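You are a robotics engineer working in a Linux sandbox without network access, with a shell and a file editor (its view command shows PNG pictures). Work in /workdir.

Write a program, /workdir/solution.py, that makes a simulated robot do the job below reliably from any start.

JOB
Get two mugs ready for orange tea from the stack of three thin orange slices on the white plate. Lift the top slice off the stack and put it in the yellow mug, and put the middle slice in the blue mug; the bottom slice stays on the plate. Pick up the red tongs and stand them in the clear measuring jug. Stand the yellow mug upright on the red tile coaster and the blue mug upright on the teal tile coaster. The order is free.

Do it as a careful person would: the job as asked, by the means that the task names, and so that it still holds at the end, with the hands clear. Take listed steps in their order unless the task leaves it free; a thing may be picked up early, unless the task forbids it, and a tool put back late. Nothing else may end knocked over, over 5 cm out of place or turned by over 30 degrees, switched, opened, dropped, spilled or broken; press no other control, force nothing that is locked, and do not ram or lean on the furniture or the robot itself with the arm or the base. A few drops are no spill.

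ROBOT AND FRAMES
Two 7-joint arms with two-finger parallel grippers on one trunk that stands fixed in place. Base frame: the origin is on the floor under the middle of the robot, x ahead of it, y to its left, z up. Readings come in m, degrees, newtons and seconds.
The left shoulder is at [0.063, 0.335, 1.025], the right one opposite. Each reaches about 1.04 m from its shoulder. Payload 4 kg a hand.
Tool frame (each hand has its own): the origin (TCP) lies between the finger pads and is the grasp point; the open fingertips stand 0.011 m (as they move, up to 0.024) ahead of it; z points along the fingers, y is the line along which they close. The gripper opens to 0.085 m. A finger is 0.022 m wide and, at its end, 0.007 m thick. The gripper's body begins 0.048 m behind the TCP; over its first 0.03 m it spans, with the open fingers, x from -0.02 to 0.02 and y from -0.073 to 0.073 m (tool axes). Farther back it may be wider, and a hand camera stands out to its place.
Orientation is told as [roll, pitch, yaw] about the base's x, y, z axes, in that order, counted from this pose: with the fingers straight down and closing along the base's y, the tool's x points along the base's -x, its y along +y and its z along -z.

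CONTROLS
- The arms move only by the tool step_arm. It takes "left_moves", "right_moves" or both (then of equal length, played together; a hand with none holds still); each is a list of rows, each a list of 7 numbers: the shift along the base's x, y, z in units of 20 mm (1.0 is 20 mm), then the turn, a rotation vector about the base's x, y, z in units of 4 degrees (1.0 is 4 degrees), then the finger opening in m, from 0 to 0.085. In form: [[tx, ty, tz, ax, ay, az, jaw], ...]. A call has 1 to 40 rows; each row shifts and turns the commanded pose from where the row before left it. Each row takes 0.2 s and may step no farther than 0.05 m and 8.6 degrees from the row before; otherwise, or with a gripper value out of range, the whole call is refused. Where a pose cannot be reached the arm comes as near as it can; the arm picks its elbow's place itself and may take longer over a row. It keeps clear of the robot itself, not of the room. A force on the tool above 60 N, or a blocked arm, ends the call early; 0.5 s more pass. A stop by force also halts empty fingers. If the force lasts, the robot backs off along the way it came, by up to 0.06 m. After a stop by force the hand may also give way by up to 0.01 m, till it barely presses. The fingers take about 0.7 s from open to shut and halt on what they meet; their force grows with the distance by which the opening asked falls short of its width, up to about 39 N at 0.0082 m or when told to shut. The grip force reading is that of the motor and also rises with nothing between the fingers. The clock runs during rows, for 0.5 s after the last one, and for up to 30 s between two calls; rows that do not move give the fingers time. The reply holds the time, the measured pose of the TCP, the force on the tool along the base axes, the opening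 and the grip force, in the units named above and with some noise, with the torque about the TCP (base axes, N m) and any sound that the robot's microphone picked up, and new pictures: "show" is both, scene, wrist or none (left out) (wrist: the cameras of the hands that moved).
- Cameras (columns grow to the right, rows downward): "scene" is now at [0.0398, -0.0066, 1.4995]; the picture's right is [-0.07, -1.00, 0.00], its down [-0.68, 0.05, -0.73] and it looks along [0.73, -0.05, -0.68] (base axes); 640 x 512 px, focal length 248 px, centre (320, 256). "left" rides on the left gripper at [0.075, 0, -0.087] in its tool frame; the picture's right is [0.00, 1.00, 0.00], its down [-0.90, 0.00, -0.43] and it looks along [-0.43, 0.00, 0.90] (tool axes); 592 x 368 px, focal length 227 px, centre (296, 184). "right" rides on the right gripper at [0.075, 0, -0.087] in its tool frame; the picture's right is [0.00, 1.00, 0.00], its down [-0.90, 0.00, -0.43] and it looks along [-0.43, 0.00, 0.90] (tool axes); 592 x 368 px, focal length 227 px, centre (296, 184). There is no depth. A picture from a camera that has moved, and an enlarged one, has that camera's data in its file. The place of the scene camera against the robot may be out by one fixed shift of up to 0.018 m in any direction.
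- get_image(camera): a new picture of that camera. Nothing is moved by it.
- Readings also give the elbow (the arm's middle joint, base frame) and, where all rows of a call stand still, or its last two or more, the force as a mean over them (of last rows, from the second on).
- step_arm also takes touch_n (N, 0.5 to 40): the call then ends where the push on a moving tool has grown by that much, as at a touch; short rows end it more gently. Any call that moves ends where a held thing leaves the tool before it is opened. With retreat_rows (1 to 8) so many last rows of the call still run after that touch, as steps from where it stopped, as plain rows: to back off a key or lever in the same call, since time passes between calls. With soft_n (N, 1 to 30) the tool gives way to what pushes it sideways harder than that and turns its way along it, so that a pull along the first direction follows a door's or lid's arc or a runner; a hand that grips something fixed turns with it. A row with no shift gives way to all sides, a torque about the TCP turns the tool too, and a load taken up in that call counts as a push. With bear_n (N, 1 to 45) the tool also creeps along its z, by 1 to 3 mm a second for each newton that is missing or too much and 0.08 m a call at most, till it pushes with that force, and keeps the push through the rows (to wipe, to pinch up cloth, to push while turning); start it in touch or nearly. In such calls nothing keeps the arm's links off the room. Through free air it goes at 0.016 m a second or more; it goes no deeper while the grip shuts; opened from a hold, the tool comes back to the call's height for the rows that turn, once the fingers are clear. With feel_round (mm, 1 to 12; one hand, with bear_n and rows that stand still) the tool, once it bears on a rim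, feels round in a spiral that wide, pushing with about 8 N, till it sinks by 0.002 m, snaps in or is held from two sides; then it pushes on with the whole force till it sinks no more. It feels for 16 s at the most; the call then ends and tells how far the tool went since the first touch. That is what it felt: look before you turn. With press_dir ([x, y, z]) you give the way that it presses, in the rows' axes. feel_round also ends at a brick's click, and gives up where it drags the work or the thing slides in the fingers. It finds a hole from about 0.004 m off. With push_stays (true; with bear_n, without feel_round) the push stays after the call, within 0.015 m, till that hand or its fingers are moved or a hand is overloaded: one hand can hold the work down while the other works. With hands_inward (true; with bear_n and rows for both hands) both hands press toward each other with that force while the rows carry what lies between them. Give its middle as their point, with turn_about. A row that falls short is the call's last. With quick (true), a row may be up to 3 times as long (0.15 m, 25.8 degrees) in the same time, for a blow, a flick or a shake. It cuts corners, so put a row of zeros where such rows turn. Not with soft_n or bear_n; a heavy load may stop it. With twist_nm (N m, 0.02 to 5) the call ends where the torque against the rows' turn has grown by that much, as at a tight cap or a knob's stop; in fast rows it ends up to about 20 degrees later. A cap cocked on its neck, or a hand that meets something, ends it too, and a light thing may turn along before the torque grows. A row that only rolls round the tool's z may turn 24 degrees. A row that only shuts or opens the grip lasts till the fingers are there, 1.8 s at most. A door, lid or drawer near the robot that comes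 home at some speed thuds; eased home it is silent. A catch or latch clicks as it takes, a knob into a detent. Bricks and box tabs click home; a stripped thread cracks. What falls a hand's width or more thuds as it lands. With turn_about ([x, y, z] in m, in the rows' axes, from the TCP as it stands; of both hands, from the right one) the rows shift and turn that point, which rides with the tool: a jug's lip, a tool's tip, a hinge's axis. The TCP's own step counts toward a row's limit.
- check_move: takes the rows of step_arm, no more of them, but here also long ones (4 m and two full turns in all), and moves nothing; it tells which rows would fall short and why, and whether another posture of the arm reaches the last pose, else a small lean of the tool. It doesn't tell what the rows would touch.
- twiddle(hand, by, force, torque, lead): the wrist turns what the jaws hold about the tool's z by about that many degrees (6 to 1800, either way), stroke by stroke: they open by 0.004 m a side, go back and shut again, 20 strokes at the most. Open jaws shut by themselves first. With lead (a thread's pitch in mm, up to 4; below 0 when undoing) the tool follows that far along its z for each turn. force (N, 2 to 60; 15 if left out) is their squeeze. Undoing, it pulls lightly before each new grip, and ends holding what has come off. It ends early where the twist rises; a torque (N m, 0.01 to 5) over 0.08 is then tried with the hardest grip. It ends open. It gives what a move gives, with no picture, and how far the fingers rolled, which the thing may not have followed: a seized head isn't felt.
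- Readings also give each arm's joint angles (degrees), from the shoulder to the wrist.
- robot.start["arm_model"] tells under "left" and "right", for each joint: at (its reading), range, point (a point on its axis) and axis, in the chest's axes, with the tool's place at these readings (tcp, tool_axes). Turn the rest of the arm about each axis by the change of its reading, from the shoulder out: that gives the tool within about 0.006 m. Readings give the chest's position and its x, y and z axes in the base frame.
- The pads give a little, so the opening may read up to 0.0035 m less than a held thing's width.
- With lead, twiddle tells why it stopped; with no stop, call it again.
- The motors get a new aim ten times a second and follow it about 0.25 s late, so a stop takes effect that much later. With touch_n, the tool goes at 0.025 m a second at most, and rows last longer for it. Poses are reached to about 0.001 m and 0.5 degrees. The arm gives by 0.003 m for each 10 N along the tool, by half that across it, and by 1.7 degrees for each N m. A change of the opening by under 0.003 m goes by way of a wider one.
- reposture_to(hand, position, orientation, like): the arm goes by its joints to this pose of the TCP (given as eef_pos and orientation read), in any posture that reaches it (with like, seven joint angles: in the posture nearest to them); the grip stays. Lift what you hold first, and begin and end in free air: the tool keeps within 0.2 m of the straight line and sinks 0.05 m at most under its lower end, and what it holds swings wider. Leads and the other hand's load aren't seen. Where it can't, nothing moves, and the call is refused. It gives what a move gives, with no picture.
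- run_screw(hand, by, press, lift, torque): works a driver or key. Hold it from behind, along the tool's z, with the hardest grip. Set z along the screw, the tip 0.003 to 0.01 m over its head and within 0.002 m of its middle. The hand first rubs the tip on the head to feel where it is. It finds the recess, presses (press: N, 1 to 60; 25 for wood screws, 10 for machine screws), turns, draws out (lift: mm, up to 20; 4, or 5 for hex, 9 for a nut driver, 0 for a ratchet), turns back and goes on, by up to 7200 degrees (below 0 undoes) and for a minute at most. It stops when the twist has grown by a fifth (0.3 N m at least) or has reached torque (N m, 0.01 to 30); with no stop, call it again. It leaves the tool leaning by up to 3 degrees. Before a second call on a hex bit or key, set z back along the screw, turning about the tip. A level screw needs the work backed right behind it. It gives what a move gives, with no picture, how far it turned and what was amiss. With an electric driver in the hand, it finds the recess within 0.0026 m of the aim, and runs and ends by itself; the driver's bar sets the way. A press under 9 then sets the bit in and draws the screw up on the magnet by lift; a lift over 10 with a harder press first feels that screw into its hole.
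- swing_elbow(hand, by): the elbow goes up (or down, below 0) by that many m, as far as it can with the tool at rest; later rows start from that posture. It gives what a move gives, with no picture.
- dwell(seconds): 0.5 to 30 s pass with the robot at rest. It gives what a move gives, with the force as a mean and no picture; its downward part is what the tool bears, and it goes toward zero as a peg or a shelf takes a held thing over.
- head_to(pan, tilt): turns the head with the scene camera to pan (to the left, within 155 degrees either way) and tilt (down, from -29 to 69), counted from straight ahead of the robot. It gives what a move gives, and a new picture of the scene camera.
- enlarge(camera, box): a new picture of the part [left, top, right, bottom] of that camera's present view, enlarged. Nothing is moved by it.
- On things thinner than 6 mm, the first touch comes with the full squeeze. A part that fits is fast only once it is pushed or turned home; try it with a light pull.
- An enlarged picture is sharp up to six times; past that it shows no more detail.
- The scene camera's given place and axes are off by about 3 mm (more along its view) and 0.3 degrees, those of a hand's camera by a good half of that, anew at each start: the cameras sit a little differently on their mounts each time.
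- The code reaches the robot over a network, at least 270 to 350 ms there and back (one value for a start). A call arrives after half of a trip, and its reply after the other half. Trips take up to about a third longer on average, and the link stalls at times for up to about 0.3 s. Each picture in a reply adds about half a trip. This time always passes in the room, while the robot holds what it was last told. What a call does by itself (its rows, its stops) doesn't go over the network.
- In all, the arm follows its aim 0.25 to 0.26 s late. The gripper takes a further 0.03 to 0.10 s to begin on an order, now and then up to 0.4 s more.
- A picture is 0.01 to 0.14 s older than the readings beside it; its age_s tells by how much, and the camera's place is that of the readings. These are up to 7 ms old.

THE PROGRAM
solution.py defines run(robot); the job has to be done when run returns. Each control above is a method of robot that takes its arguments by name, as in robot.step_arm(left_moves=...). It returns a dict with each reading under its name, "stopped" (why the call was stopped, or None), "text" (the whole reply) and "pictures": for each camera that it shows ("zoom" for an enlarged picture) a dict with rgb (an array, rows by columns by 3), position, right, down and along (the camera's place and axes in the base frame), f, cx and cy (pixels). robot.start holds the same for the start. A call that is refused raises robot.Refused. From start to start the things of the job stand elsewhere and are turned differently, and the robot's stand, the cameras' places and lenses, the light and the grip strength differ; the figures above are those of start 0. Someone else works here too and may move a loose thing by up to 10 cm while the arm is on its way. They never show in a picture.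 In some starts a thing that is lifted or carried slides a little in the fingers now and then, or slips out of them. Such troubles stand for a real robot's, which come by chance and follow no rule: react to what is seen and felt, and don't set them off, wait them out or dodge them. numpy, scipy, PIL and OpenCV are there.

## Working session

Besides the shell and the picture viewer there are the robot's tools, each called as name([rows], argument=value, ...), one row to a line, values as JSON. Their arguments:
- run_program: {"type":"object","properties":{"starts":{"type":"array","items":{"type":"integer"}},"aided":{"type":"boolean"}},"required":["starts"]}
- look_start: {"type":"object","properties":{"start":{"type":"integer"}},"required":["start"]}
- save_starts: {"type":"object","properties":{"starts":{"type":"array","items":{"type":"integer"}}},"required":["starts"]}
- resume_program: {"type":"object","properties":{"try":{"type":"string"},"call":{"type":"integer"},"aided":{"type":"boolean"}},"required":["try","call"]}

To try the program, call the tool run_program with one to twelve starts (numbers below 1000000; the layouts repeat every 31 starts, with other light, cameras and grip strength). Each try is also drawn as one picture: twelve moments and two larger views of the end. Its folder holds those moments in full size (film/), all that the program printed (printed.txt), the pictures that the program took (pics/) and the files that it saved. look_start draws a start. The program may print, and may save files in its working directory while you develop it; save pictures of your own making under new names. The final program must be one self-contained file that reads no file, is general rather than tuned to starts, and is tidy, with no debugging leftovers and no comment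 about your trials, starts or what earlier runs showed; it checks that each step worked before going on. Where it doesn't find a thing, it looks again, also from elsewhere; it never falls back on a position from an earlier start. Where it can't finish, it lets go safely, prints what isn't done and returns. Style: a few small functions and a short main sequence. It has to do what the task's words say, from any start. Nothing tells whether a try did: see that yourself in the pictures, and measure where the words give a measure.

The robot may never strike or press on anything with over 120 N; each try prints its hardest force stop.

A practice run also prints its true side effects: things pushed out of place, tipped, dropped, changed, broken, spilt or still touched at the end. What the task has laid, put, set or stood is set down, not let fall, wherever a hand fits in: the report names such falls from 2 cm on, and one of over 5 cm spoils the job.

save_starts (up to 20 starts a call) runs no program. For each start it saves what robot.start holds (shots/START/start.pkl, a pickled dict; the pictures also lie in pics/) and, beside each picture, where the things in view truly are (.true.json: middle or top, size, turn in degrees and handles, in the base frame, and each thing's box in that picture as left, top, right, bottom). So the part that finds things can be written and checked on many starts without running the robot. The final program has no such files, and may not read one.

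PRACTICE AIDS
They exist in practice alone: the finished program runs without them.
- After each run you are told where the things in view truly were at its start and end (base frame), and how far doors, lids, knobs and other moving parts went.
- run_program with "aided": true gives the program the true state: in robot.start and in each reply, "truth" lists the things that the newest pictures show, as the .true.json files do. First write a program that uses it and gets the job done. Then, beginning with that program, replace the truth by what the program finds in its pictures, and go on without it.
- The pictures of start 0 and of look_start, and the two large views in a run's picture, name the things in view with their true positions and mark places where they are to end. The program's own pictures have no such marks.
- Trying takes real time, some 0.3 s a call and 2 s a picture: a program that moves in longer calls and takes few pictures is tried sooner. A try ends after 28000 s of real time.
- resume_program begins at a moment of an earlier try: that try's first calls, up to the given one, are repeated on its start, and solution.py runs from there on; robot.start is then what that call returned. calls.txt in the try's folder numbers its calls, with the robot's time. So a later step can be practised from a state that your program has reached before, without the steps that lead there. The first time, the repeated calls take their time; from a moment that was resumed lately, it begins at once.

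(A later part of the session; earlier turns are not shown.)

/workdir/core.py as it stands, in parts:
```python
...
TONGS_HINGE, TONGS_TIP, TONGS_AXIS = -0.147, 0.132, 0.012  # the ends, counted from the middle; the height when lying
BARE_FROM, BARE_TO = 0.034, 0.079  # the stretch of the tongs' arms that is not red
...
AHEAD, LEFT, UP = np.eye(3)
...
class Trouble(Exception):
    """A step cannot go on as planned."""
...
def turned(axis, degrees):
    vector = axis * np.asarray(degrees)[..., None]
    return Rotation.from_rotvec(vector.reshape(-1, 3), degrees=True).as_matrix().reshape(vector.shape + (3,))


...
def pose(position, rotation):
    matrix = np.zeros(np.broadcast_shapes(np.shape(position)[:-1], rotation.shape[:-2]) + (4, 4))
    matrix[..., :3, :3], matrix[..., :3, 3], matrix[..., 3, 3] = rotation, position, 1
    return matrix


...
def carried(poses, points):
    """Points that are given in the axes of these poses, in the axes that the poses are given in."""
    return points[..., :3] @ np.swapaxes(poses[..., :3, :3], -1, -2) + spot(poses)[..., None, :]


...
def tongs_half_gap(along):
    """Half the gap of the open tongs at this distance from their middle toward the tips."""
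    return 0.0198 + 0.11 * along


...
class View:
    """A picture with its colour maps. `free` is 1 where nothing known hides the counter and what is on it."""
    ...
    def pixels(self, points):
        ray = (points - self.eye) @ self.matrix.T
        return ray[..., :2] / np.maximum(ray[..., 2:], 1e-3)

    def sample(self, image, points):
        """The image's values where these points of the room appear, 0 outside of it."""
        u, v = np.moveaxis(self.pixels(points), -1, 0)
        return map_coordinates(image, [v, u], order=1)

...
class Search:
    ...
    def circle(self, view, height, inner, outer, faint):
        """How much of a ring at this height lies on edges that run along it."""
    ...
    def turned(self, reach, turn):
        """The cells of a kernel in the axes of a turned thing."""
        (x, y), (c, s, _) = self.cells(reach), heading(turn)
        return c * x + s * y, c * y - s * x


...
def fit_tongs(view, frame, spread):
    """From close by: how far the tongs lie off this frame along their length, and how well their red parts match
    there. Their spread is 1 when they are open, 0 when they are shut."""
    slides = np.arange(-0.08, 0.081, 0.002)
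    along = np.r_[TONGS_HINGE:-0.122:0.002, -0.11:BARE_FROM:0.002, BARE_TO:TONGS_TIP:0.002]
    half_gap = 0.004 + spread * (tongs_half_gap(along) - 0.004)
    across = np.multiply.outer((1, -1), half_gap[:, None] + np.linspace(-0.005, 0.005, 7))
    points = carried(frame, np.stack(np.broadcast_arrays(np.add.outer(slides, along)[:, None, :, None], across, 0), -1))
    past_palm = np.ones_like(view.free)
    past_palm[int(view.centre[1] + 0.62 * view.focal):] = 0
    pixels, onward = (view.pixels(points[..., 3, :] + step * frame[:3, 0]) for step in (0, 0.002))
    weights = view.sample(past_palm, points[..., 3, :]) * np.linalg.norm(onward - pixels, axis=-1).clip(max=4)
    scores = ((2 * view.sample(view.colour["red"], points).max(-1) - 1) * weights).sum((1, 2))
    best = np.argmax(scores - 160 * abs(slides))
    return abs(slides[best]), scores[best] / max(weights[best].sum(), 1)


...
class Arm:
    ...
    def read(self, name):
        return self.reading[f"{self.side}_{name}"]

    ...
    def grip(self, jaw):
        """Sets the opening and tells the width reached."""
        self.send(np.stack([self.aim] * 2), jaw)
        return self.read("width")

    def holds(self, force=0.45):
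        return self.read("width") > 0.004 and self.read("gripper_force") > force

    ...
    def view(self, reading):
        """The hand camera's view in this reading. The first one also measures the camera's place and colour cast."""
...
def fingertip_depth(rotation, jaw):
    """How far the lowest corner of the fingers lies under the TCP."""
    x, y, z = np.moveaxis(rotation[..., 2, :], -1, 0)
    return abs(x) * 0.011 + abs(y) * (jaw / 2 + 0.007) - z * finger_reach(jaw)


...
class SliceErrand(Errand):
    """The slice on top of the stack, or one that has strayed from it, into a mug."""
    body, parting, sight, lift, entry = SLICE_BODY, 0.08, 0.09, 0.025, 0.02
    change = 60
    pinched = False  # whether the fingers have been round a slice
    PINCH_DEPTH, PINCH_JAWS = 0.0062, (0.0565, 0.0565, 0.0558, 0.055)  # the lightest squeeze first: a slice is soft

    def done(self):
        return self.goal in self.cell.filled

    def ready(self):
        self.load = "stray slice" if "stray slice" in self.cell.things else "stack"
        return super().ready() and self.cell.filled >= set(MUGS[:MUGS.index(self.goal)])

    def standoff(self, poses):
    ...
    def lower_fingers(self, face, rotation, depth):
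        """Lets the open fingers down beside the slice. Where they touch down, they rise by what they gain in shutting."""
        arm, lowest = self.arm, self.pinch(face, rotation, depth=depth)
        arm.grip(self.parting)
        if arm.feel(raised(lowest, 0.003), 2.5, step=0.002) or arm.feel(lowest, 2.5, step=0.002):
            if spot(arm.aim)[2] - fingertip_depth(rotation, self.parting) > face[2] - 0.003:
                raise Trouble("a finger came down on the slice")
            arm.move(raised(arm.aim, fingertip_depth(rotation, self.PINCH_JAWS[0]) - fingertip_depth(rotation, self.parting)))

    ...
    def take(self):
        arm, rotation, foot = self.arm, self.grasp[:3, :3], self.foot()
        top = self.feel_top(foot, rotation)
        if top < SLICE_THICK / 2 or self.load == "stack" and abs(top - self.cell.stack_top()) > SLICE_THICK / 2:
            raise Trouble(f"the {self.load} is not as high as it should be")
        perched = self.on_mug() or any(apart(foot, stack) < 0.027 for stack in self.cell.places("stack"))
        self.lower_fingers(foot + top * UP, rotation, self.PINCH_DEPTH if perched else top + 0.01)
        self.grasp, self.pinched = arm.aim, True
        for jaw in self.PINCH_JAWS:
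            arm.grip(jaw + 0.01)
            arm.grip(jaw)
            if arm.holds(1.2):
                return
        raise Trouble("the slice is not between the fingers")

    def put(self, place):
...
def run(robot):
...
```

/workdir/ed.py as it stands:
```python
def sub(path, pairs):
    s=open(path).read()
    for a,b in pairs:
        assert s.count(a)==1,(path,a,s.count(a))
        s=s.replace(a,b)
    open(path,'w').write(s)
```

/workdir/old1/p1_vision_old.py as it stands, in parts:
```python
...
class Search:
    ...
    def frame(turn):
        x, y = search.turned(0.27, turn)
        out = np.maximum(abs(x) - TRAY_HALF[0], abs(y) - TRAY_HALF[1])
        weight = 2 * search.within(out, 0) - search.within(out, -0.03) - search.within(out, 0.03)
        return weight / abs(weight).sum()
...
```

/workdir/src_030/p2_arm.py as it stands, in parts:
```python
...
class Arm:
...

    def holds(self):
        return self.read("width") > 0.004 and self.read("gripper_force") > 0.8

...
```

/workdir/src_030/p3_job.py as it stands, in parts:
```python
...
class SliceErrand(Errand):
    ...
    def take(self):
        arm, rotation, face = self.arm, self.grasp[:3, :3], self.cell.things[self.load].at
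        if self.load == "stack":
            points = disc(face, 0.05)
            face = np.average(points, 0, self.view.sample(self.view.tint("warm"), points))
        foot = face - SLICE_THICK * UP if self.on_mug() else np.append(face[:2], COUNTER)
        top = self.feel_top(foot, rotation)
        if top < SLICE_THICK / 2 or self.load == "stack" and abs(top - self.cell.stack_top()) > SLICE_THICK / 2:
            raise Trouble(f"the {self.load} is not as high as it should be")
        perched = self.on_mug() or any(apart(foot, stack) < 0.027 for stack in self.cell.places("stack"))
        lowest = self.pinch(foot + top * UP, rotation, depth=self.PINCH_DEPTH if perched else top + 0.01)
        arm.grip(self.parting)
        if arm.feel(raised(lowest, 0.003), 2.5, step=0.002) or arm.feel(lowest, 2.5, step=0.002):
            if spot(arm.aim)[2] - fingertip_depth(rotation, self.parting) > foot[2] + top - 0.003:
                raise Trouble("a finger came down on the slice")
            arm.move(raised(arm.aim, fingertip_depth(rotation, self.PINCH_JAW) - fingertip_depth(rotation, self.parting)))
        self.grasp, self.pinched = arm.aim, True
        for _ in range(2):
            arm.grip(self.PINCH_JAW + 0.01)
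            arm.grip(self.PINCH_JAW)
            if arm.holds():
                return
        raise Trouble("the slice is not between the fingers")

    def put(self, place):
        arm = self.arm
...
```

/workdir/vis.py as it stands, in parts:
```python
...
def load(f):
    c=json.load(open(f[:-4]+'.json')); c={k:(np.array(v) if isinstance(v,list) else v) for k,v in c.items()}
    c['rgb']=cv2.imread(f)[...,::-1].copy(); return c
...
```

```bash
cd /workdir && sed -n 280,300p src/p3_job.py; cat src/dev.py; cat mk.sh; cat tongs_h.py; ls runs | tail -40; ls runs/*/to.pkl runs/*/hold.pkl 2>/dev/null | wc -l
```

```text
                self.give_up()
            return False
        finally:
            self.arm.jaw, self.arm.load = OPEN, self.arm.load[:0]
            with suppress(Trouble):
                self.arm.move(aloft(self.arm.aim))
            with suppress(Trouble):
                self.arm.travel(self.arm.rest, self.cell.boxes())

    def let_go(self):
        self.arm.grip(self.parting)
        self.arm.load = self.arm.load[:0]
        self.arm.move(self.retreat(self.arm.aim), step=0.01)

    def give_up(self):
        """Takes what is still in the hand back to where it came from, and frees the hand."""
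        arm = self.arm
        if arm.holds():
            with suppress(Trouble):
                arm.travel(raised(self.grasp, self.lift), self.cell.boxes(self.load))
            arm.feel(raised(arm.aim, spot(self.grasp)[2] - spot(arm.aim)[2] - 0.01), 3)


# ================================================================ development wrapper (not part of the final program)
import time as _time, traceback as _tb, json as _json
CLOCK_CAP = 900
def _log(*a):
    open("log.txt", "a").write(" ".join(str(x) for x in a) + "\n")
def _r(v, k=1000): return "[" + " ".join("%.0f" % (k * x) if k == 1 else "%.1f" % (k * x) for x in np.ravel(v)) + "]"
class _Cap(Exception): pass
class _Proxy:
    def __init__(s, robot):
        s.r = robot; s.start = robot.start; s.Refused = robot.Refused; s.aided = "truth" in robot.start; s.known = []; s.n = 0; s.clock = 0; s.truth(robot.start)
    def truth(s, o, side=None):
        for t in o.get("truth", []):
            if not any(n in t["name"] for n in ("mug", "slice", "coaster", "jug", "tongs", "plate")) or "rattan" in t["name"] or "drawer" in t["name"]: continue
            same = [k for k in s.known if k["name"] == t["name"]]
            d = [np.linalg.norm(np.subtract(k["centre"], t["centre"])) + abs(k.get("tilt", 0) - t.get("tilt", 0)) / 1000 for k in same]
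            if not d or min(d) > 0.0019:
                extra = ""
                if side:
                    M = pose(o[side + "_eef_pos"], Rotation.from_euler("xyz", o[side + "_orientation"], degrees=True).as_matrix() @ np.diag([-1., 1, -1]))
                    c = (np.linalg.inv(M) @ np.append(t["centre"], 1))[:3]
                    extra = "tool " + _r(c) if np.linalg.norm(c) < .2 else "dist %.2f" % np.linalg.norm(c)
                _log("      T", t["name"], t["centre"], "yaw", t.get("yaw"), "tilt", t.get("tilt"), t.get("foot_top_z"), extra)
                cap = {"orange slice": 3, "mug": 2, "tile coaster": 2}.get(t["name"], 1)
                now = [u["centre"] for u in o["truth"] if u["name"] == t["name"]]
                if len(same) >= cap:
                    gone = [k for k in same if not any(np.linalg.norm(np.subtract(k["centre"], c)) < .0019 for c in now)] or same
                    s.known.remove(min(gone, key=lambda k: np.linalg.norm(np.subtract(k["centre"], t["centre"]))))
                s.known.append(t)
    def step_arm(s, **kw):
        if s.clock > CLOCK_CAP: raise _Cap()
        side = "left" if "left_moves" in kw else "right"; rows = np.array(kw[side + "_moves"]); s.n += 1
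        arm = [a for a in _ARMS if a.side == side][0]
        o = s.r.step_arm(**kw); s.clock = o["clock"]
        notes = [l for l in o["text"].split("\n") if "out of reach" in l or "sound" in l or "heard" in l]
        if "left_moves" in kw and "right_moves" in kw:
            _log(s.n, "t%.0f" % o["clock"], "both", len(rows), o["left_eef_pos"], o["right_eef_pos"], "J", _r(o["left_joint angles"], 1), _r(o["right_joint angles"], 1), (o["stopped"] or "")[:110], *notes)
        else:
            _log(s.n, "t%.0f" % o["clock"], side[0], len(rows), "touch" if "touch_n" in kw else "look" if "show" in kw else "", np.round(o[side + "_eef_pos"], 3), "err", _r(o[side + "_eef_pos"] - spot(arm.aim)), "jaw %.3f w %.4f g %.1f" % (rows[-1, -1], o[side + "_width"], o[side + "_gripper_force"]), "F", _r(o[side + "_force"], 1), "J", _r(o[side + "_joint angles"], 1), (o["stopped"] or "")[:110], *notes)
        s.truth(o, side); return o
    def __getattr__(s, name):
        def call(**kw):
            s.n += 1
            try: o = getattr(s.r, name)(**kw)
            except s.Refused as e:
                _log(s.n, name, kw.get("hand"), "REFUSED stopped", str(e)[:160]); raise
            h = kw.get("hand")
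            _log(s.n, "t%.0f" % o.get("clock", 0), name, h, *(("J", _r(o[h + "_joint angles"], 1), o[h + "_eef_pos"]) if h else ()), o.get("stopped") or ""); s.truth(o); return o
        return call
_ARMS = []
def _wrap(cls, name, after=None, before=None):
    f = getattr(cls, name)
    def g(self, *a, **k):
        if before: before(self, *a, **k)
        t = _time.process_time(); o = f(self, *a, **k)
        if after: after(self, o, _time.process_time() - t, *a, **k)
        return o
    setattr(cls, name, g)
def _desc(p):
    z = p[:3, 2]; return "%s az%.0f t%.0f xaz%.0f" % (np.round(spot(p), 3), bearing(z), np.degrees(np.arccos(np.clip(-z[2], -1, 1))), bearing(p[:3, 0]))
_wrap(Arm, "__init__", lambda s, o, t, *a: _ARMS.append(s))
_wrap(Cell, "find", lambda s, o, t, name, views, near=None, within=0: _log("    F", name, np.round(o.at, 4), "%.0f m%.2f" % (o.turn, o.match), "" if near is None else "d" + _r(o.at - near), "%.1fs" % t) if o.match > .1 or len(views) > 2 else None)
_wrap(Errand, "plan", lambda s, o, t, arm, keep=None: _log("  PLAN", arm.side, "%.2f" % o[0], _desc(o[1]), "%.1fs" % t))
_wrap(Errand, "best_place", lambda s, o, t: _log("  PLACE", _desc(o), "%.1fs" % t))
_wrap(Errand, "carry_out", lambda s, o, t: _log("END", o), lambda s: _log("ERRAND", s.words))
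_wrap(Cell, "survey", None, lambda s, *a, **k: _log("SURVEY", k))
_wrap(Trouble, "__init__", None, lambda s, *a: _log("TROUBLE", *a))
_wrap(SliceErrand, "feel_top", lambda s, o, t, *a: _log("  TOP %.4f" % o, np.round(a[0][:2], 4)))
def _logged(name, text):
    f = globals()[name]
    def g(*a, **k):
        o = f(*a, **k); _log("  V", name, text(o)); return o
    globals()[name] = g
_logged("find_stood_tongs", lambda o: "%.2f" % o.match)
_logged("rim_match", lambda o: "%.2f" % o)
_logged("mug_sag", lambda o: "%.3f" % o)
_logged("ruddiness", lambda o: "%.2f" % o)
_run = run
def run(robot):
    open("log.txt", "w")
    try: _run(_Proxy(robot))
    except BaseException as e:
        if not isinstance(e, Exception): raise
        _log(_tb.format_exc()); print(_tb.format_exc()[-600:] if not isinstance(e, _Cap) else "cap")
_TO = []
def fit_tongs(view, frame, spread, _f=fit_tongs):
    import pickle
    t = _time.process_time(); o = _f(view, frame, spread); _log("  V fit_tongs", spread, "%.3f m%.2f" % o, "%.2fs" % (_time.process_time() - t))
    _TO.append(dict(red=view.colour["red"].astype(np.float16), free=view.free.astype(np.float16), eye=view.eye, matrix=view.matrix, centre=view.centre, focal=view.focal, frame=frame, spread=spread, o=o,
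                    truth=[x for a in _ARMS if spread == spread for x in a.reading.get("truth", []) if "tongs" in x["name"] and a.reading["clock"] == max(b.reading["clock"] for b in _ARMS)]))
    pickle.dump(_TO, open("to.pkl", "wb")); return o
#!/bin/sh
cat src/p0_head.py src/p1_vision.py src/p2_arm.py src/p3_job.py > core.py
if [ "$1" = dev ]; then cat core.py src/dev.py > solution.py; elif [ "$1" = final ]; then cp core.py solution.py; fi

import pickle as _pk
def _run(robot):
    cell = Cell(robot); cell.survey(); data = []
    rng = np.random.default_rng(int(abs(robot.start["left_eef_pos"][0]) * 1e4))
    base = TongsErrand.grasps
    for k in range(4):
        e = TongsErrand(cell, "tongs", "jug", "tongs")
        noise = rng.uniform(0, 4.0 * (k > 0), 4 * 7 * 5 * 2 * 5)
        if k: noise = noise * .2 + 3.0 * (np.arange(len(noise)) // 350 != rng.integers(4)) + 2.0 * ((np.arange(len(noise)) // 5) % 2 != k % 2)
        e.grasps = lambda e=e, noise=noise: (lambda g: replace(g, costs=g.costs + noise))(base(e))
        try:
            e.approach(); arm = e.arm
            fr = e.grasp @ e.held; t = cell.things["tongs"]
            end = TONGS_TIP if fr[:3, 0] @ heading(t.turn) > 0 else TONGS_HINGE
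            off = [0, 0.04, -0.03, 0.025][(k + int(robot.start["left_eef_pos"][1] * 1e4)) % 4]
            e.grasp = shifted(e.grasp, -off * fr[:3, 0])
            e.take()
            def keep(tag):
                arm.send(arm.aim[None], show="wrist"); r = arm.reading
                data.append(dict(tag=tag, off=off, end=end, held=e.held, tool=arm.measured(), pic=r["pictures"][arm.side], cam=arm.camera, cast=arm.cast,
                                 truth=[x for x in r.get("truth", []) if "tongs" in x["name"]], w=arm.read("width")))
                _pk.dump(data, open("hold.pkl", "wb"))
            keep("down")
            arm.load = np.c_[carried(e.held, e.body), e.body[:, 3]]
            arm.move(raised(arm.aim, e.lift), step=0.008); keep("lift")
            if off <= 0:
                place = e.best_place()
                way = track([arm.aim, *arm.route(raised(place, e.entry), cell.boxes(e.load))], 0.022)
                far = np.flatnonzero(apart(spot(way), spot(place)) > e.sight)
                if len(far): arm.move(*way[:far[-1] + 1], step=0.023)
                keep("way")
        except Trouble: pass
        with suppress(Trouble): e.give_up()
        e.arm.jaw, e.arm.load = OPEN, e.arm.load[:0]
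        with suppress(Trouble):
            e.arm.move(aloft(e.arm.aim)); cell.glance(e.arm.look(), "tongs"); e.arm.travel(e.arm.rest, cell.boxes())
032_start107
032_start108
032_start67
032_start75
032_start96
032_start97
032_start99
033_start109
033_start110
033_start112
033_start124
033_start125
033_start128
033_start132
033_start135
033_start136
033_start137
033_start138
033_start139
034_start46
035_start46
036_start46
037_start140
037_start141
037_start142
037_start143
037_start155
037_start156
037_start157
037_start158
037_start159
037_start160
038_start140
038_start142
038_start157
038_start158
038_start161
038_start162
038_start163
038_start164
40
```

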